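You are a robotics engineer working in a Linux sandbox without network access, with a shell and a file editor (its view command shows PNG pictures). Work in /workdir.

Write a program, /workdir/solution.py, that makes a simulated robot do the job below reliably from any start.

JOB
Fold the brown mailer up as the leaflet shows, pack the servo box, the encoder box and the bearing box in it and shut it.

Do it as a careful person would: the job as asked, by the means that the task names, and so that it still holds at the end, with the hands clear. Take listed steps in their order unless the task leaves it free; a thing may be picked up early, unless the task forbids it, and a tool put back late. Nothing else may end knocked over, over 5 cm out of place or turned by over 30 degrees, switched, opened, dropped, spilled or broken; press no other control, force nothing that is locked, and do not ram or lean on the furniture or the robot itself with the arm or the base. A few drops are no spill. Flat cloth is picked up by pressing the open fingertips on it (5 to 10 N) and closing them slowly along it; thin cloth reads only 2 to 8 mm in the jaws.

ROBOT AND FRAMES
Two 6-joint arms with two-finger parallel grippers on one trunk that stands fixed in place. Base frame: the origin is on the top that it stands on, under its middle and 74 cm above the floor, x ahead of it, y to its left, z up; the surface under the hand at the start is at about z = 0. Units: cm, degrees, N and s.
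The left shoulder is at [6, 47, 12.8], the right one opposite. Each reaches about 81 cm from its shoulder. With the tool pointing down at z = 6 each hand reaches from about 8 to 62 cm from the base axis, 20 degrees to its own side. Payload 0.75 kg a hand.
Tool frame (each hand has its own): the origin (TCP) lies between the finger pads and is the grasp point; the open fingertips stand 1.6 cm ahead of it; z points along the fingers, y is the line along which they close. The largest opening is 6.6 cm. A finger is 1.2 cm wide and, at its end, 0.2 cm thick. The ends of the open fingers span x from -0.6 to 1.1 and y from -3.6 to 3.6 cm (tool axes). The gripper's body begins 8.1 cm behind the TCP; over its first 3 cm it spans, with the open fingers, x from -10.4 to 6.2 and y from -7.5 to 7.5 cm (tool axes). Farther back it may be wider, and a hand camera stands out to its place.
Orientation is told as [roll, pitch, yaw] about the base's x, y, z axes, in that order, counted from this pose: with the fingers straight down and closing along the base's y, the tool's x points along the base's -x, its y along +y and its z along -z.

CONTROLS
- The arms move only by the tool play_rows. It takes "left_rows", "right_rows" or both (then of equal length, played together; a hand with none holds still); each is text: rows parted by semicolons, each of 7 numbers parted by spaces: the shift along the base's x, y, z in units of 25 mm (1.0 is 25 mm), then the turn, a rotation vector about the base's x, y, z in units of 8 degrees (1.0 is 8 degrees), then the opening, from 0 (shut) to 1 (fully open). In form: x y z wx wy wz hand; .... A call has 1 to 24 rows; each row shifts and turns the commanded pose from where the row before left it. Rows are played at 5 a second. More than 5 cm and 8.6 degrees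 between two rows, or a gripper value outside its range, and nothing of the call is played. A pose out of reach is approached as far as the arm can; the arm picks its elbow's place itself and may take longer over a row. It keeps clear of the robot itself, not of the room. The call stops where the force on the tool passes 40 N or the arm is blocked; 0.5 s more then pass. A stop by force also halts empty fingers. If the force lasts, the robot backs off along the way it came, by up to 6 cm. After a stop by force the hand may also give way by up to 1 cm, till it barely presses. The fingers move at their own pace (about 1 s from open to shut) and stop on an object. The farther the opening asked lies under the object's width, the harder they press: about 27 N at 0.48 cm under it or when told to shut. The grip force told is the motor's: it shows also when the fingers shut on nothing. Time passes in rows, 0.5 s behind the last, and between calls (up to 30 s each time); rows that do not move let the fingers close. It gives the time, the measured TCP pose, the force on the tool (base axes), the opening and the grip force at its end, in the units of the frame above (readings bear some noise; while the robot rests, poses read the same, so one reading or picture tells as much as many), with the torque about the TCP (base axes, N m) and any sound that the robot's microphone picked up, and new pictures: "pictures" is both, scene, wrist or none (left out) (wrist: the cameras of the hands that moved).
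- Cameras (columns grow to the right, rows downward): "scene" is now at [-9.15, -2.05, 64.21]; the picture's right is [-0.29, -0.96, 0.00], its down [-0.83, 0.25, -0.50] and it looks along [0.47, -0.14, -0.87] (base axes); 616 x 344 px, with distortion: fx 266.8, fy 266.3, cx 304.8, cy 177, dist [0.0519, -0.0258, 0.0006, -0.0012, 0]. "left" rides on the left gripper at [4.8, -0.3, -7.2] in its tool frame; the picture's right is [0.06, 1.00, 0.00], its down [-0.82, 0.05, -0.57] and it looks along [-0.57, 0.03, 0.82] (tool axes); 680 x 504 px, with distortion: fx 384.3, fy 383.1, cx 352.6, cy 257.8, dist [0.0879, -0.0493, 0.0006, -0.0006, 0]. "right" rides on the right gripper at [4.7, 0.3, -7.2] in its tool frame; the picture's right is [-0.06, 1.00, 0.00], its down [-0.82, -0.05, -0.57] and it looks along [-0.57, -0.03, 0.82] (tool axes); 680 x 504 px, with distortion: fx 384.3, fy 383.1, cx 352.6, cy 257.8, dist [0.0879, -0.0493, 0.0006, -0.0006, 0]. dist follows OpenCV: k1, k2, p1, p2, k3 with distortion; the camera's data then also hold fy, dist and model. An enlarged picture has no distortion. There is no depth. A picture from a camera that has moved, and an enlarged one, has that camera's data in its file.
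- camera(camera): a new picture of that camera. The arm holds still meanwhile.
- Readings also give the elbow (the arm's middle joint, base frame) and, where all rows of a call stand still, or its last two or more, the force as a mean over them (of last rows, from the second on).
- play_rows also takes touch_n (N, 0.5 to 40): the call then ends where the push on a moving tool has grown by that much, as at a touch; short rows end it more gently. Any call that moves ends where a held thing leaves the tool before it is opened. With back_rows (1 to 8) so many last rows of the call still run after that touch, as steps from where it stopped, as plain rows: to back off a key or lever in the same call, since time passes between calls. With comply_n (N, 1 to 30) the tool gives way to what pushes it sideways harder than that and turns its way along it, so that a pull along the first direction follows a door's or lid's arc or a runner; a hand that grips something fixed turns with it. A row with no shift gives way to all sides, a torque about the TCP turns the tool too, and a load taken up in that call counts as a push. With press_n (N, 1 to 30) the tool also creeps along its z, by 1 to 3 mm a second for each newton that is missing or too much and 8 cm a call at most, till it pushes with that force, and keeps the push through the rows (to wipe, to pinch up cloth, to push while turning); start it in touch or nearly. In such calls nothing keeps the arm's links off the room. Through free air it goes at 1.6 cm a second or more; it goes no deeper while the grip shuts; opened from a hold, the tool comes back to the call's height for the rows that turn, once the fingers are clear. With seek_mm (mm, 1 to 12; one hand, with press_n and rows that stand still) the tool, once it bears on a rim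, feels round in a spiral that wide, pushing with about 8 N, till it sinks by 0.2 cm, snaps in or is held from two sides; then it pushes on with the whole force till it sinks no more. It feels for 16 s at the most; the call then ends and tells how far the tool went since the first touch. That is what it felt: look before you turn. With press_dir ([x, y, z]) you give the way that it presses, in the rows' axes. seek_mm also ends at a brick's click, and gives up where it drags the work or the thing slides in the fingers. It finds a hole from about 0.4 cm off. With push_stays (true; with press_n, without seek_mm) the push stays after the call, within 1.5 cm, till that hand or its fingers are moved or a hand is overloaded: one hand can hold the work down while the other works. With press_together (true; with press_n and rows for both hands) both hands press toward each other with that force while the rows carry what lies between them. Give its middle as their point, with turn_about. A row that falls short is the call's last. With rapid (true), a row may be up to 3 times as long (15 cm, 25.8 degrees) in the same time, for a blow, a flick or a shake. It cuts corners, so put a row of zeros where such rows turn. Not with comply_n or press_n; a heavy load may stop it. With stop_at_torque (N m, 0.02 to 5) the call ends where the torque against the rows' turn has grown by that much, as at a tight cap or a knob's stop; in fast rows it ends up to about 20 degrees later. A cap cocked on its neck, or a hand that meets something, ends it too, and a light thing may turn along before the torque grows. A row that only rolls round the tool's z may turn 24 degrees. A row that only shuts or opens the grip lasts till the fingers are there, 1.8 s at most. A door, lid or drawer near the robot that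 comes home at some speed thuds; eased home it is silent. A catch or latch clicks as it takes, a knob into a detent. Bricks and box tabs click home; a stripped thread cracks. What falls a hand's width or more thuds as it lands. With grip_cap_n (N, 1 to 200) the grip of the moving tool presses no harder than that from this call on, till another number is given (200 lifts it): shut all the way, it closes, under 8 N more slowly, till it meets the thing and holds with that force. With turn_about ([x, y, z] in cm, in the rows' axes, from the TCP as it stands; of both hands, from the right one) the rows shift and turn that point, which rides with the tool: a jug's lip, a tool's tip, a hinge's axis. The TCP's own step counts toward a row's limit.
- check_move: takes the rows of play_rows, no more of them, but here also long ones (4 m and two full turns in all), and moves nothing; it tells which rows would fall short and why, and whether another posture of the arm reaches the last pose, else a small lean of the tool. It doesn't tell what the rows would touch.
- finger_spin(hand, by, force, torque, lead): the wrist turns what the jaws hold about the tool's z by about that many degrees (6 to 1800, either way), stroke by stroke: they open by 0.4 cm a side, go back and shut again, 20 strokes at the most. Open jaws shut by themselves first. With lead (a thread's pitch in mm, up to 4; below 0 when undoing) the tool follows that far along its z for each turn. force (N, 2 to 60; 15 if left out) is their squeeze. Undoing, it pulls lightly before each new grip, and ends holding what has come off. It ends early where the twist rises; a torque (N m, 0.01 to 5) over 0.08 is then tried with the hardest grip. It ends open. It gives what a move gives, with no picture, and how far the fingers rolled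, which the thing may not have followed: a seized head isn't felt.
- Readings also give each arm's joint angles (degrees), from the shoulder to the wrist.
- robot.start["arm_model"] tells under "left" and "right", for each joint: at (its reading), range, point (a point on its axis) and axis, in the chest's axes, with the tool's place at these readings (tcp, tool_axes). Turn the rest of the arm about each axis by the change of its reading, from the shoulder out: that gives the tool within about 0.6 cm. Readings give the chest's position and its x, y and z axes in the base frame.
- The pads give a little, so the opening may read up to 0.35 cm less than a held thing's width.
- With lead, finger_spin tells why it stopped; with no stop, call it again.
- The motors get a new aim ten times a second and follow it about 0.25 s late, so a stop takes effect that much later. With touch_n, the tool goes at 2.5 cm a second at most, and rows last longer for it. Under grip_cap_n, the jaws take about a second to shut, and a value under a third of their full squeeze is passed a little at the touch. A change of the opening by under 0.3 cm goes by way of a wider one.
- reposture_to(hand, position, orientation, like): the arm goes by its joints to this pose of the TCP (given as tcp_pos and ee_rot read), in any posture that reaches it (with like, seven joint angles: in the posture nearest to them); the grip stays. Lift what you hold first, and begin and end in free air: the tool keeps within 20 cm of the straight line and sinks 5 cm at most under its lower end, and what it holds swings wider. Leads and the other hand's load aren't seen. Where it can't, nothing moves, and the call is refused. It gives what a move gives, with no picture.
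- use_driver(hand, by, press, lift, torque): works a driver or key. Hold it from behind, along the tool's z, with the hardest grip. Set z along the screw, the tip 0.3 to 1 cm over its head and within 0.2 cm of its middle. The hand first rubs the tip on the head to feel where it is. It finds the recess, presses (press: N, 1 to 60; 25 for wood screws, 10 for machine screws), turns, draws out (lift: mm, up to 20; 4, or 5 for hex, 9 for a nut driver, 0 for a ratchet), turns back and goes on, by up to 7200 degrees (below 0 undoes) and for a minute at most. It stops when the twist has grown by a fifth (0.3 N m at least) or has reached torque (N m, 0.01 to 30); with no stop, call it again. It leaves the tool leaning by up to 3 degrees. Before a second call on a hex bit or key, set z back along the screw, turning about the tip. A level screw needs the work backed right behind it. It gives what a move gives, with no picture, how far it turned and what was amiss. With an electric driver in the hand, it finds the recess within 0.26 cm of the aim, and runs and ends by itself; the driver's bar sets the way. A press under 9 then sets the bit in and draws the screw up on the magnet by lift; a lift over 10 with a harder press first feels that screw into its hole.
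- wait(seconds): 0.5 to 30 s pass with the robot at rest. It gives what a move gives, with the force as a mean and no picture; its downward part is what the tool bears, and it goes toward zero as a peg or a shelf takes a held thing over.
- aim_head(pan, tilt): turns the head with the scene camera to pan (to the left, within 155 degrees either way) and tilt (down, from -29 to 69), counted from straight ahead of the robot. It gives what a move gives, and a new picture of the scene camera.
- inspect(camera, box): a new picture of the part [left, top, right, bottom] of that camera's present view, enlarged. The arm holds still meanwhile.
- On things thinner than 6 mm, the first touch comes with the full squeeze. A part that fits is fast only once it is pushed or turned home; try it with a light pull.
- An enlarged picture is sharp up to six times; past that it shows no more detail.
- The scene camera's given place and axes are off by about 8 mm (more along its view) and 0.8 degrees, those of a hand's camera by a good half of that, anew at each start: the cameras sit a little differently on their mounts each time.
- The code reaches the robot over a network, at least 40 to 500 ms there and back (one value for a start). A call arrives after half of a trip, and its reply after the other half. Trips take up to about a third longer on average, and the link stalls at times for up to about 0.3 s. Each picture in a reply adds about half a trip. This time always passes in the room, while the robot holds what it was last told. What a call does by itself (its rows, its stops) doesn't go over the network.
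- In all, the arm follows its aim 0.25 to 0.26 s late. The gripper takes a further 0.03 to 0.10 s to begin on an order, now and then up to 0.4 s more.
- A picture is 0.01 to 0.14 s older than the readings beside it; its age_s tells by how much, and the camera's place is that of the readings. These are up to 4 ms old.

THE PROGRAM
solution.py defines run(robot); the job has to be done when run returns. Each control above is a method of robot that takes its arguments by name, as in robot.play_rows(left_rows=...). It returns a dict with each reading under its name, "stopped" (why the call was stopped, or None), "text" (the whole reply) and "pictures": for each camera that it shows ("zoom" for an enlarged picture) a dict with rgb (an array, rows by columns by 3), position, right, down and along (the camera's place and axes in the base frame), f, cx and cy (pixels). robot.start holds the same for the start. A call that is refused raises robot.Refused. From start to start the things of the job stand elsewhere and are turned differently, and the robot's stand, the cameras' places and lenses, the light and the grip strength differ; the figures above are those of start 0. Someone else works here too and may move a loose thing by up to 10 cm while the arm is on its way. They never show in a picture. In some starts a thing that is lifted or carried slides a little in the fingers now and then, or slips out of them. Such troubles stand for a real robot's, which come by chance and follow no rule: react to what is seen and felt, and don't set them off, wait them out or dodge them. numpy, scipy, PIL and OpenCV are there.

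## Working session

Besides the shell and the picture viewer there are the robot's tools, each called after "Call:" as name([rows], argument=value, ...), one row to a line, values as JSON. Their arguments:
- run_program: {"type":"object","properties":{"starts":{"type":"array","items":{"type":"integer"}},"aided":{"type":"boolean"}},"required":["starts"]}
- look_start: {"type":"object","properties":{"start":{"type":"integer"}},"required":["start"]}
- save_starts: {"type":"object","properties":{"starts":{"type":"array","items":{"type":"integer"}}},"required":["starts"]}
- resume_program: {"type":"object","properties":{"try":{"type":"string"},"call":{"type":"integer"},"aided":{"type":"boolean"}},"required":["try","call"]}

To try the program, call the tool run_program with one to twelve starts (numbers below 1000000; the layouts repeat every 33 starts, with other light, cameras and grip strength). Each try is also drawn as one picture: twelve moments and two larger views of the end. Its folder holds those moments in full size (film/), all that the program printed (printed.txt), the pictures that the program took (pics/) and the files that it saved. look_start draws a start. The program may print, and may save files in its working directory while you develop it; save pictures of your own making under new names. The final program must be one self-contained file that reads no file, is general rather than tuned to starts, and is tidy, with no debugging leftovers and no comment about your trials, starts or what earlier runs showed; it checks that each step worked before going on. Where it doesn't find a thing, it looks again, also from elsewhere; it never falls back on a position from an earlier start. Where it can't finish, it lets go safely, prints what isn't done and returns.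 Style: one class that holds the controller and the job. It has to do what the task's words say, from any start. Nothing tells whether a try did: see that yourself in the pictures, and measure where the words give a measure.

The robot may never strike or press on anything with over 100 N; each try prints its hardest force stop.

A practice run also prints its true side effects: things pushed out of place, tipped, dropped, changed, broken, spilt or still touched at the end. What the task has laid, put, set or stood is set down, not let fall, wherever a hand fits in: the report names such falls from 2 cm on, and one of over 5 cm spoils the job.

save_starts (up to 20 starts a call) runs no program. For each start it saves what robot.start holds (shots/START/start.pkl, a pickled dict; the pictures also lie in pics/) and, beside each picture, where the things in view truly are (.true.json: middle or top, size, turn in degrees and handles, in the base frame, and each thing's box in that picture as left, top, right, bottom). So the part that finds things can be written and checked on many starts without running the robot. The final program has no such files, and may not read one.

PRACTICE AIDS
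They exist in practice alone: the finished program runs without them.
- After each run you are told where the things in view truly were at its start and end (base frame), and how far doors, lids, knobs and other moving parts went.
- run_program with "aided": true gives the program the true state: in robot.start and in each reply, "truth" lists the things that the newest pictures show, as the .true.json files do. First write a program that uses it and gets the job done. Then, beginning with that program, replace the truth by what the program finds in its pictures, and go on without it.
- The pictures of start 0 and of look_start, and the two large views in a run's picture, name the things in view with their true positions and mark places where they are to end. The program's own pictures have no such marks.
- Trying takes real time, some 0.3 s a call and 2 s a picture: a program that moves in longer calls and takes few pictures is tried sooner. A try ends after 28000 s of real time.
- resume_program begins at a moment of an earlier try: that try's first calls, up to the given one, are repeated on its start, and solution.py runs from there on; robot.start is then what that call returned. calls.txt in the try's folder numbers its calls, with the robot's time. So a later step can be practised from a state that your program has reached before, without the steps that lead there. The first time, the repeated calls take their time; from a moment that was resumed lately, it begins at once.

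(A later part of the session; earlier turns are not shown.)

```bash
cd /workdir && wc -l src/*.py && cat src/00_head.py src/10_model.py
```

```text
  132 src/00_head.py
  100 src/10_model.py
   92 src/15_vision.py
  284 src/20_motion.py
  341 src/30_sight.py
  581 src/40_skills.py
  203 src/50_boxes.py
    5 src/90_run.py
 1738 total
"""Folds a roll-end mailer from its flat blank, packs three small boxes in it and shuts it.

Flat card offers the fingers no edge to get under, so each panel is first brought over the table's
front edge. Creases spring back, so each is folded well past square and held, while the other hand
pins the mailer down. The mailer is followed in the pictures with a model of its hinged panels.

Units are cm and degrees. The mailer's own frame has its origin in the middle of the floor,
x toward the front wall (the one with the notch) and z up.
"""
import re
from types import SimpleNamespace

import cv2
import numpy as np
from scipy.optimize import least_squares
from scipy.spatial.distance import cdist
from scipy.spatial.transform import Rotation

HANDS = ("left", "right")
OTHER = {"left": "right", "right": "left"}
JOINTS = [0, 1, 3, 4, 5, 6]
FULL_OPENING = 6.6
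TIP = 1.6
X, Y, Z = np.eye(3)
DOWN = [0, 0, -1]
STAY = (None, None, None)
MAST, BASE = 4.0, 15.2
FAR_EDGE = 45.0
REACH_PER_DEGREE = np.array([0.8, 0.8, 0.7, 0.3, 0.4, 0.2])
FOLDED = np.array([180, 180, 160, 180, 180, 180])

# How far each joint trails its aim: dead band, its growth with the weight's torque, and sag.
DEAD_BAND = np.array([0.2, 0.42, 0.45, 0.32, 0.3, 0.32])
DEAD_BAND_PER_NM = np.array([0, 0.12, 0, 0, 0, 0])
SAG_PER_NM = np.array([0, 0.22, 0.08, 0.66, 0.3, 0])


def vec(*values):
    return np.array(values, float)


def unit(v):
    v = np.asarray(v, float)
    return v / np.linalg.norm(v)


def cos(degrees):
    return np.cos(np.radians(degrees))


def sin(degrees):
    return np.sin(np.radians(degrees))


def between(value, *rows):
    """Interpolates the other columns of a table by its first."""
    table = np.array(rows, float)
    return [np.interp(value, table[:, 0], column) for column in table.T[1:]]


def steps(start, end, size):
    """Even steps of about a given size that lead from a start, which is left out, to an end."""
    return np.linspace(start, end, max(int(round(abs(end - start) / size)), 1) + 1)[1:]


def eased(count):
    """Shares of a way, in so many steps, that begin and end gently."""
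    return (1 - cos(steps(0, 180, 180 / count))) / 2


def skew(v):
    return np.array([[0, -v[2], v[1]], [v[2], 0, -v[0]], [-v[1], v[0], 0]])


def turn(axis, degrees):
    """Rotation matrix about a unit axis."""
    k = skew(axis)
    return np.eye(3) + sin(degrees) * k + (1 - cos(degrees)) * k @ k


def from_rotvec(degrees):
    return Rotation.from_rotvec(degrees, degrees=True).as_matrix()


def to_rotvec(matrix):
    return Rotation.from_matrix(matrix).as_rotvec(degrees=True)


def tool_axes(along, closing):
    """Tool orientation with the fingers along one direction and closing along another."""
    z = unit(along)
    y = unit(closing - z * np.dot(closing, z))
    return np.column_stack([np.cross(y, z), y, z])


def read_axes(roll_pitch_yaw):
    return Rotation.from_euler("xyz", roll_pitch_yaw, degrees=True).as_matrix() @ np.diag([-1.0, 1, -1])


def forward(arm, q):
    """TCP, tool axes, joint points and joint axes of an arm at the joint angles q."""
    rot, shift = np.eye(3), np.zeros(3)
    points, axes = np.empty((6, 3)), np.empty((6, 3))
    for i in range(6):
        points[i], axes[i] = rot @ arm.points[i] + shift, rot @ arm.axes[i]
        rot = rot @ turn(arm.axes[i], q[i] - arm.at[i])
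        shift = points[i] - rot @ arm.points[i]
    return rot @ arm.tcp + shift, rot @ arm.tool, points, axes


def inverse(arm, tcp, tool, q):
    """Joint angles near q that bring the TCP to a pose, and what is left of the error."""
    q = np.array(q, float)
    for _ in range(40):
        place, rot, points, axes = forward(arm, q)
        error = np.r_[tcp - place, 20 * np.radians(to_rotvec(tool @ rot.T))]
        if np.linalg.norm(error) < 2e-3:
            break
        jac = np.vstack([np.cross(axes, place - points).T, 20 * axes.T])
        step = np.degrees(jac.T @ np.linalg.solve(jac @ jac.T + 0.01 * np.eye(6), error))
        q += step / max(1, np.abs(step).max() / 20)
    return q, np.linalg.norm(error)


def weight_torque(arm, q):
    """Torque (N m) of the arm's own weight about each joint."""
    tcp, tool, points, axes = forward(arm, q)
    torque = np.zeros(6)
    for centre, mass, count in ((points[2], 0.8, 2), (points[4], 0.6, 3), (tcp - 12 * tool[:, 2], 0.7, 6)):
        lever = centre - points[:count]
        torque[:count] += 0.0981 * mass * (lever[:, 0] * axes[:count, 1] - lever[:, 1] * axes[:count, 0])
    return torque
CARD = 0.3
WALL_X, EAR_Y, SIDE_Y, TOP_Y, INNER_Y, END_Y = 6.65, 10.5, 10.82, 18.15, 18.81, 25.9
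FRONT_X, LID_X, TUCK_X, WING_Y = 13.9, -14.0, -26.85, 9.67
SIDES = {"left": 1, "right": -1}
WALLS = ("back", "front")
PACKING_PLACE = (24, -3, 0)
PARKING_PLACES = [(28, 52), (28, 42.5), (20, 56), (28, -52), (20, -56)]
BOXES = {"servo box": SimpleNamespace(colour="blue", length=6.2, width=4.4, height=1.7, slot=-5.2, lean=-7),
         "encoder box": SimpleNamespace(colour="green", length=7.0, width=4.0, height=1.6, slot=0.3, lean=-5),
         "bearing box": SimpleNamespace(colour="red", length=5.6, width=3.4, height=1.6, slot=5.5, lean=7)}


def blank_panels():
    """The panels of the flat blank: parent, a point of the crease, the way out from it, and outline."""
    def mirrored(half):
        return half + [(x, -y) for x, y in half[::-1]]

    def across(half):
        return half + [(-x, y) for x, y in half[::-1]]

    notch = [(FRONT_X - 1.05 * cos(a), 1.05 * sin(a)) for a in (15, 50, 90)]
    panels = {
        "floor": (None, (0, 0), (1, 0), mirrored([(WALL_X, SIDE_Y), (-WALL_X, SIDE_Y)])),
        "front": ("floor", (WALL_X, 0), (1, 0), mirrored(notch + [(FRONT_X, EAR_Y), (WALL_X, EAR_Y)])),
        "back": ("floor", (-WALL_X, 0), (-1, 0), mirrored([(-WALL_X, EAR_Y), (LID_X, EAR_Y)])),
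        "lid": ("back", (LID_X, 0), (-1, 0), mirrored([(LID_X, WING_Y), (TUCK_X, WING_Y)])),
        "tuck": ("lid", (TUCK_X, 0), (-1, 0),
                 mirrored([(TUCK_X, 9.25), (-31.6, 9.25), (-32.6, 8.98), (-33.33, 8.25), (-33.6, 7.25)]))}
    ear = [(13.72, EAR_Y), (13.55, 14.25), (12.15, 16.75), (7.35, 16.75), (6.95, 16.35), (6.95, EAR_Y)]
    wing = [(-14.2, WING_Y), (-14.4, 11.2), (-15.3, 12.6), (-17.0, 14.2), (-19.9, 16.1), (-24.2, 16.1), (-26.3, WING_Y)]
    tabs = [(6.35, INNER_Y), (6.1, END_Y), (4.75, END_Y), (4.6, 26.15), (2.4, 26.15), (2.25, END_Y)]
    for side, sign in SIDES.items():
        for name, parent, crease, outline in (
                ("front ear", "front", EAR_Y, ear), ("back ear", "back", EAR_Y, [(-x, y) for x, y in ear]),
                ("wing", "lid", WING_Y, wing), ("outer", "floor", SIDE_Y, across([(6.8, SIDE_Y), (6.8, TOP_Y)])),
                ("top", f"{side} outer", TOP_Y, across([(6.35, TOP_Y), (6.35, INNER_Y)])),
                ("inner", f"{side} top", INNER_Y, across(tabs))):
            panels[f"{side} {name}"] = (parent, (0, sign * crease), (0, sign), [(x, sign * y) for x, y in outline])
    return {name: SimpleNamespace(parent=parent, crease=vec(*crease, 0), axis=np.cross(vec(*way, 0), Z),
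                                  outline=np.array(outline, float))
            for name, (parent, crease, way, outline) in panels.items()}


PANELS = blank_panels()


def panel_pose(state, name):
    """Rotation and shift that take a panel's middle plane from the flat blank to where it is.

    A state holds the floor's place under "x", "y" and "yaw", and each crease's angle under its panel's name.
    """
    return panel_poses(state)[name]


def panel_poses(state):
    poses = {"floor": (turn(Z, state["yaw"]), vec(state["x"], state["y"], CARD / 2))}
    for name, panel in PANELS.items():
        if panel.parent:
            rot, shift = poses[panel.parent]
            folded = rot @ turn(panel.axis, state[name])
            poses[name] = folded, shift + (rot - folded) @ panel.crease
    return poses


def stacked_poses(state):
    return tuple(np.array(part) for part in zip(*panel_poses(state).values()))


def on_panel(state, name, x, y, inside=0.0):
    """Base-frame place of a point of the flat blank, a given distance to the inside of its panel."""
    rot, shift = panel_pose(state, name)
    return shift + rot @ vec(x, y, inside)


def leaning(shaft, housing):
    """Tool axes with the wrist in one direction from the fingertips and the bulky housing toward another."""
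    return tool_axes(-unit(shaft), np.cross(shaft, housing))


def hand_spheres():
    """Spheres that cover a hand: place in tool axes from the fingertips, radius, and share of the opening."""
    spheres = [(4.7, 0, -10.2, 1.5, 0), (-9.5, 0, -12.6, 2.3, 0), (-9.7, 0, -14.8, 2.4, 0), (-6, 0, -14, 2.2, 0)]
    spheres += [(-0.5, 0, -back, 3.6, 0) for back in (14, 17.5, 21.5)]
    for x in (-1, 1):
        spheres += [(1.3 * x, y, -11, 1.6, 0) for y in np.linspace(-6.3, 6.3, 6)]
        spheres += [(x * (0.4 + 0.12 * back), y * (0.1 + 0.2 * back), -back, 0.2 + 0.12 * back, y / 2)
                    for y in (-1, 1) for back in (0.2, 1.2, 2.4, 3.8, 5.4, 7.2, 9)]
    return np.array(spheres)


HAND = hand_spheres()
LOAD = np.array([(x, y, -0.3, 1.4, 0) for x in (0, -2.4, 2.4) for y in (-1.1, 1.1)])


def arm_spheres(arm, q, opening):
    """Centres and radii of spheres that cover an arm from its fingertips up to its elbow."""
    tcp, tool, points, _ = forward(arm, q + arm.offsets)
    spheres = np.vstack([HAND, LOAD]) if arm.loaded else HAND
    centres = tcp + (spheres[:, :3] + np.outer(spheres[:, 4], opening * Y) + TIP * Z) @ tool.T
    return np.vstack([centres, np.linspace(points[4], points[2], 7)[1:]]), np.r_[spheres[:, 3], [3.5] * 6]
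```

```bash
cd /workdir && cat src/20_motion.py
```

```text
class MailerJob:
    """The controller of both arms and the job that it does with them."""

    def __init__(self, robot):
        self.robot = robot
        self.reply = robot.start
        self.arms = {hand: self.describe_arm(hand) for hand in HANDS}
        self.mounts = {camera: np.zeros(6) for camera in (*HANDS, "scene")}
        self.state = dict.fromkeys([*PANELS, "x", "y", "yaw"], 0.0)
        self.edge = FAR_EDGE
        self.clicks = 0
        self.packed, self.missed = set(), set()
        self.cameras = {hand: self.view(hand, robot.start["pictures"][hand]) for hand in HANDS}
        self.overview = None

    # ---------------------------------------------------------------- readings

    def describe_arm(self, hand):
        """An arm's geometry, and what the controller keeps track of for it.

        Its joints read q, are meant to be at goal, and are told to go to aim; offsets are their readings' errors.
        """
        start = self.robot.start
        model, chest = start["arm_model"][hand], np.array(start["chest position"])
        axes = np.array(model["axis"])[JOINTS]
        arm = SimpleNamespace(
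            at=np.array(model["at"])[JOINTS], limits=np.array(model["range"])[JOINTS],
            points=np.array(model["point"])[JOINTS] + chest, axes=axes / np.linalg.norm(axes, axis=1)[:, None],
            tcp=np.array(model["tcp"]) + chest, tool=Rotation.from_matrix(np.array(model["tool_axes"]).T).as_matrix(),
            offsets=np.zeros(6), opening=start[hand + "_opening"], trust=0.0, loaded=False, pressing=False, pin=None)
        arm.q = arm.at.copy()
        arm.aim = arm.q - SAG_PER_NM * weight_torque(arm, arm.q)
        arm.asked = min(arm.opening, FULL_OPENING)
        arm.goal = arm.q.copy()
        return arm

    def call(self, name, **args):
        """Calls a control and takes in the readings that come back. Any stop ends the holding hand's push."""
        try:
            reply = getattr(self.robot, name)(**args)
        except self.robot.Refused as refusal:
            raise RuntimeError(f"{name} was refused: {refusal}") from refusal
        self.clicks += str(reply.get("heard")).count("click")
        if "left_tcp_pos" not in reply:
            return reply
        self.reply, trouble = reply, reply["stopped"]
        for hand, arm in self.arms.items():
            q = np.array(reply[hand + "_joint angles"])[JOINTS]
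            exact, _ = inverse(arm, np.array(reply[hand + "_tcp_pos"]), read_axes(reply[hand + "_ee_rot"]), q)
            arm.q = exact if np.abs(exact - q).max() < 0.5 else q
            arm.opening = reply[hand + "_opening"]
            if reply["stopped"]:
                self.rest(hand)
                arm.pin = None
            elif arm.pin and hand + "_still pressing with" not in reply:
                arm.pin, trouble = None, f"the {hand} hand has lost its hold on the mailer"
        if trouble and not (name == "play_rows" and "left the tool" in trouble):
            raise RuntimeError(trouble)
        return reply

    def pose(self, hand):
        """Where the middle of the fingertips truly is, and the tool's axes."""
        arm = self.arms[hand]
        tcp, tool = forward(arm, arm.q + arm.offsets)[:2]
        return tcp + TIP * tool[:, 2], tool

    def goal(self, hand):
        """The fingertips' pose that the last move was meant to end in."""
        arm = self.arms[hand]
        tcp, tool = forward(arm, arm.goal + arm.offsets)[:2]
        return tcp + TIP * tool[:, 2], tool

    # ---------------------------------------------------------------- motion

    def line(self, hand, poses, step=2.5):
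        """Joint path, with openings, along straight lines through poses.

        A pose is a place for the fingertips, or a tuple (place, axes, opening). What it leaves out stays as it is.
        """
        arm = self.arms[hand]
        (tip, tool), opening, q = self.goal(hand), arm.asked, arm.goal + arm.offsets
        path = []
        for pose in poses:
            to_tip, to_tool, to_opening = ((pose if isinstance(pose, tuple) else (pose,)) + STAY)[:3]
            to_tip = tip if to_tip is None else np.asarray(to_tip, float)
            to_tool = tool if to_tool is None else to_tool
            opening = opening if to_opening is None else to_opening
            swing = to_rotvec(to_tool @ tool.T)
            count = int(np.ceil(max(np.linalg.norm(to_tip - tip) / step, np.linalg.norm(swing) / 5, 1e-9)))
            for share in np.arange(1, count + 1) / count:
                axes = from_rotvec(swing * share) @ tool
                q, error = inverse(arm, tip + (to_tip - tip) * share - TIP * axes[:, 2], axes, q)
                if error > 0.3 or np.any(np.abs(q - arm.offsets - arm.limits.mean(1)) > np.ptp(arm.limits, axis=1) / 2):
                    raise RuntimeError(f"the {hand} hand cannot reach {np.round(to_tip, 1)}")
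                path.append((q - arm.offsets, opening))
            tip, tool = to_tip, to_tool
        return path

    def posture(self, hand, tip, tool, bend=1):
        """Joint angles that bring the fingertips to a pose, with the wrist bent down (1) or up (-1)."""
        arm = self.arms[hand]
        for roll in (0, 90, -90):
            q, error = inverse(arm, tip - TIP * tool[:, 2], tool, vec(*arm.at[:3], roll, arm.at[4], 0))
            if sin(q[4]) * bend < 0:
                q[3:] = q[3] + 180, -q[4], q[5] + 180
            q = (q - arm.offsets + 180) % 360 - 180
            if error < 0.05 and np.all((arm.limits[:, 0] < q) & (q < arm.limits[:, 1])):
                return q
        raise RuntimeError(f"the {hand} hand cannot reach {np.round(tip, 1)}")

    def swing(self, hand, corners, opening):
        """Joint path on which all joints turn evenly from one set of angles to the next."""
        arm, path = self.arms[hand], []
        for start, end in zip(corners, corners[1:]):
            poses = [forward(arm, q)[:2] for q in np.linspace(start, end, 11)]
            pace = max(max(np.linalg.norm(b[0] - a[0]) / 3.5, np.linalg.norm(to_rotvec(b[1] @ a[1].T)) / 6.5)
                       for a, b in zip(poses, poses[1:]))
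            count = int(np.ceil(max(10 * pace, np.abs(end - start).max() / 9, 1)))
            path += [(q, opening) for q in np.linspace(start, end, count + 1)[1:]]
        return path

    def room(self, hand, opening):
        """A function that tells how far an arm at given joint angles is from everything else."""
        arm, other = self.arms[hand], self.arms[OTHER[hand]]
        rots, shifts = stacked_poses(self.state)
        lows, highs = (np.array([np.r_[pick(panel.outline, axis=0), 0] for panel in PANELS.values()])[:, None]
                       for pick in (np.min, np.max))
        others, other_radii = arm_spheres(other, other.q, other.opening)

        def clearance(q):
            centres, radii = arm_spheres(arm, q, opening)
            local = (centres - shifts[:, None]) @ rots
            card = np.linalg.norm(local - np.clip(local, lows, highs), axis=2).min(0) - CARD / 2
            table = np.hypot(np.maximum(centres[:, 0] - self.edge, 0), np.maximum(centres[:, 2] - 1, 0))
            mast = np.hypot(centres[:, 0], centres[:, 1]) - MAST
            base = np.linalg.norm(centres - arm.points[1] * vec(1, 1, 0), axis=1) - BASE
            hands = (cdist(centres, others) - other_radii).min(1)
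            overhang = centres[len(HAND), 0] + 2 - self.edge if arm.loaded else -np.inf
            return min((np.min([card, table, mast, base, hands], axis=0) - radii).min(), -overhang)
        return clearance

    def route(self, hand, end, opening):
        """Corners of a short way by the joints to the given angles that keeps clear of everything."""
        arm = self.arms[hand]
        start, clearance = arm.goal, self.room(hand, max(opening, arm.opening))
        ends = [(q, clearance(q)) for q in (start, end)]

        def length(corners):
            return np.linalg.norm(np.diff(corners, axis=0) * REACH_PER_DEGREE, axis=1).sum()

        def is_clear(a, b):
            count = int(length([a, b]) / 1.2) + 2
            for share in (0.5 + 0.618 * np.arange(count)) % 1:
                q = a + (b - a) * share
                needed = min([1.6] + [gap - 0.15 + 0.1 * length([q, at]) for at, gap in ends])
                if clearance(q) < needed or q[4] * np.sign(end[4]) < min(12, abs(start[4]), abs(end[4])):
                    return False
            return True

        random = np.random.default_rng(0)
        low, high = arm.limits[:, 0] + 3, np.minimum(arm.limits[:, 1] - 3, FOLDED)
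        ways = [[start, end]]
        for spread in np.linspace(4, 30, 500):
            detour = spread * (random.normal(size=6) * vec(0.8, 0.6, 0.9, 0.6, 0.6, 0.6) - vec(0, 0.5, 0, 0, 0, 0))
            shares = random.choice([[0, 1], [0, 0], [1, 1], [0.5, 0.5], [0.2, 0.8]])
            vias = [np.clip(start + (end - start) * share + detour, low, high) for share in set(shares)]
            ways.append([start, *sorted(vias, key=lambda q: length([start, q])), end])
        for corners in sorted(ways, key=length):
            if all(is_clear(a, b) for a, b in zip(corners, corners[1:])):
                return corners
        raise RuntimeError(f"the {hand} hand finds no free way")

    def rows(self, arm, path, sliding):
        """Rows that make the arm follow a joint path, with its sag made up for, and its lag unless it is sliding."""
        tcp, tool = forward(arm, arm.aim)[:2]
        last, rows = arm.q, []
        torque = weight_torque(arm, last)
        side = np.clip((arm.aim + SAG_PER_NM * torque - last) / (DEAD_BAND + DEAD_BAND_PER_NM * abs(torque)), -1, 1)
        lead = arm.aim + SAG_PER_NM * weight_torque(arm, arm.goal) - arm.goal
        for q, opening in path:
            torque = weight_torque(arm, q)
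            side = np.clip(side + (q - last) / 0.06, -1, 1)
            aim = q + (lead if sliding else side * (DEAD_BAND + DEAD_BAND_PER_NM * abs(torque))) - SAG_PER_NM * torque
            to_tcp, to_tool = forward(arm, aim)[:2]
            shift, swing = to_tcp - tcp, to_rotvec(to_tool @ tool.T)
            excess = max(1, np.linalg.norm(shift) / 4.9, np.linalg.norm(swing) / 8.5)
            shift, swing = shift / excess, swing / excess
            tcp, tool, last = tcp + shift, from_rotvec(swing) @ tool, q
            rows.append(" ".join(f"{v:.4f}" for v in (*shift / 2.5, *swing / 8, opening / FULL_OPENING)))
        arm.aim = inverse(arm, tcp, tool, aim)[0]
        arm.goal, arm.asked = path[-1]
        return ";".join(rows)

    def play(self, paths, free=False, sliding=False, **options):
        """Plays joint paths, one for each hand named, and goes on where card has only slid off a finger.

        In free air, what an arm misses corrects its aim.
        """
        length = max(len(path) for path in paths.values())
        paths = {hand: path + path[-1:] * (length - len(path)) for hand, path in paths.items()}
        first = 0
        while first < length:
            before = {hand: self.arms[hand].q for hand in paths}
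            rows = {hand + "_rows": self.rows(self.arms[hand], path[first:first + 24], sliding)
                    for hand, path in paths.items()}
            reply = self.call("play_rows", **rows, **options)
            if reply["stopped"]:
                for hand in paths:
                    if self.arms[hand].loaded:
                        self.arms[hand].loaded = False
                        raise RuntimeError("the box has slipped from the fingers")
                first += max(int(re.search(r"row (\d+)", reply["stopped"])[1]) - 1, 1)
                continue
            first += 24
            for hand in paths:
                arm, fell_short = self.arms[hand], any(key.startswith(hand + " hand out of reach") for key in reply)
                if fell_short and np.linalg.norm(self.pose(hand)[0] - self.goal(hand)[0]) > 2.5:
                    self.rest(hand)
                    raise RuntimeError(f"the {hand} hand falls short of its way")
                if free or fell_short:
                    moved = np.abs(arm.q - before[hand]) > 0.3
                    arm.aim += np.where(moved, (arm.q - arm.goal) * (1 - 0.7 * arm.trust), 0)
                    arm.trust = max(arm.trust, float(moved[:3].all()))

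    def rest(self, hand):
        """Takes the place where an arm has come to rest as its goal."""
        arm = self.arms[hand]
        arm.aim = arm.q - SAG_PER_NM * weight_torque(arm, arm.q)
        arm.goal, arm.trust = arm.q.copy(), 0.0

    def go(self, hand, tip, tool, opening=None, bend=1):
        """Moves through free air to a pose. The wrist bends over to its other side far from everything."""
        arm = self.arms[hand]
        end = self.posture(hand, np.asarray(tip, float), tool, bend)
        opening = arm.asked if opening is None else opening
        if end[4] * arm.q[4] < 0:
            before, after = (vec(25, -10, 115, 0, 35 * side, 0) for side in (-bend, bend))
            self.play({hand: self.swing(hand, self.route(hand, before, opening), opening)}, free=True)
            tcp, axes = forward(arm, after)[:2]
            angles = Rotation.from_matrix(axes @ np.diag([-1.0, 1, -1])).as_euler("xyz", degrees=True)
            self.call("reposture_to", hand=hand, position=tcp.tolist(), orientation=angles.tolist(),
                      like=np.insert(after, 2, 0).tolist())
            arm.aim, arm.goal, arm.trust = after, arm.q.copy(), 0.0
        self.play({hand: self.swing(hand, self.route(hand, end, opening), opening)}, free=True)

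    def move(self, hand, *poses, step=2.5, free=False, **options):
        """Moves a hand along straight lines through poses, by a step at most in each row."""
        self.play({hand: self.line(hand, poses, step)}, free, **options)

    def ease(self, hand, tip, tool, opening):
        """How comfortable a pose is for an arm: above zero it is within reach, off its limits and clear."""
        arm = self.arms[hand]
        try:
            q = self.posture(hand, tip, tool)
        except RuntimeError:
            return -np.inf
        stretch = np.linalg.norm(forward(arm, q)[2][4] - arm.points[1])
        spare = np.minimum(q - arm.limits[:, 0], np.minimum(arm.limits[:, 1], FOLDED + 4) - q).min()
        return min((56 - stretch) / 2, (q[4] - 15) / 5, spare / 5, self.room(hand, opening)(q) + 1.5)

    def back_out(self, hand, distance=9.0):
        """Takes the push off a hand and draws it back along its fingers, or else straight up."""
        arm = self.arms[hand]
        if arm.pressing:
            arm.pressing, arm.pin = False, None
            self.move(hand, *[STAY] * 6, press_n=1, press_dir=DOWN)
            self.rest(hand)
            self.move(hand, self.pose(hand)[0] + 1.5 * Z, step=0.5, free=True)
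        tip, tool = self.goal(hand)
        try:
            path = self.line(hand, [tip - distance * tool[:, 2]], 1.5)
        except RuntimeError:
            path = self.line(hand, [tip + distance / 2 * Z], 1.5)
        self.play({hand: path}, free=True)

    def stand_by(self, hand):
        """Takes a hand to its own side of the table, out of the other's way and the camera's."""
        if self.arms[hand].pressing:
            self.back_out(hand)
        tip = vec(28, 42 * SIDES[hand], 21)
        if np.linalg.norm(self.pose(hand)[0] - tip) > 3:
            self.go(hand, tip, leaning(Z, X))
```

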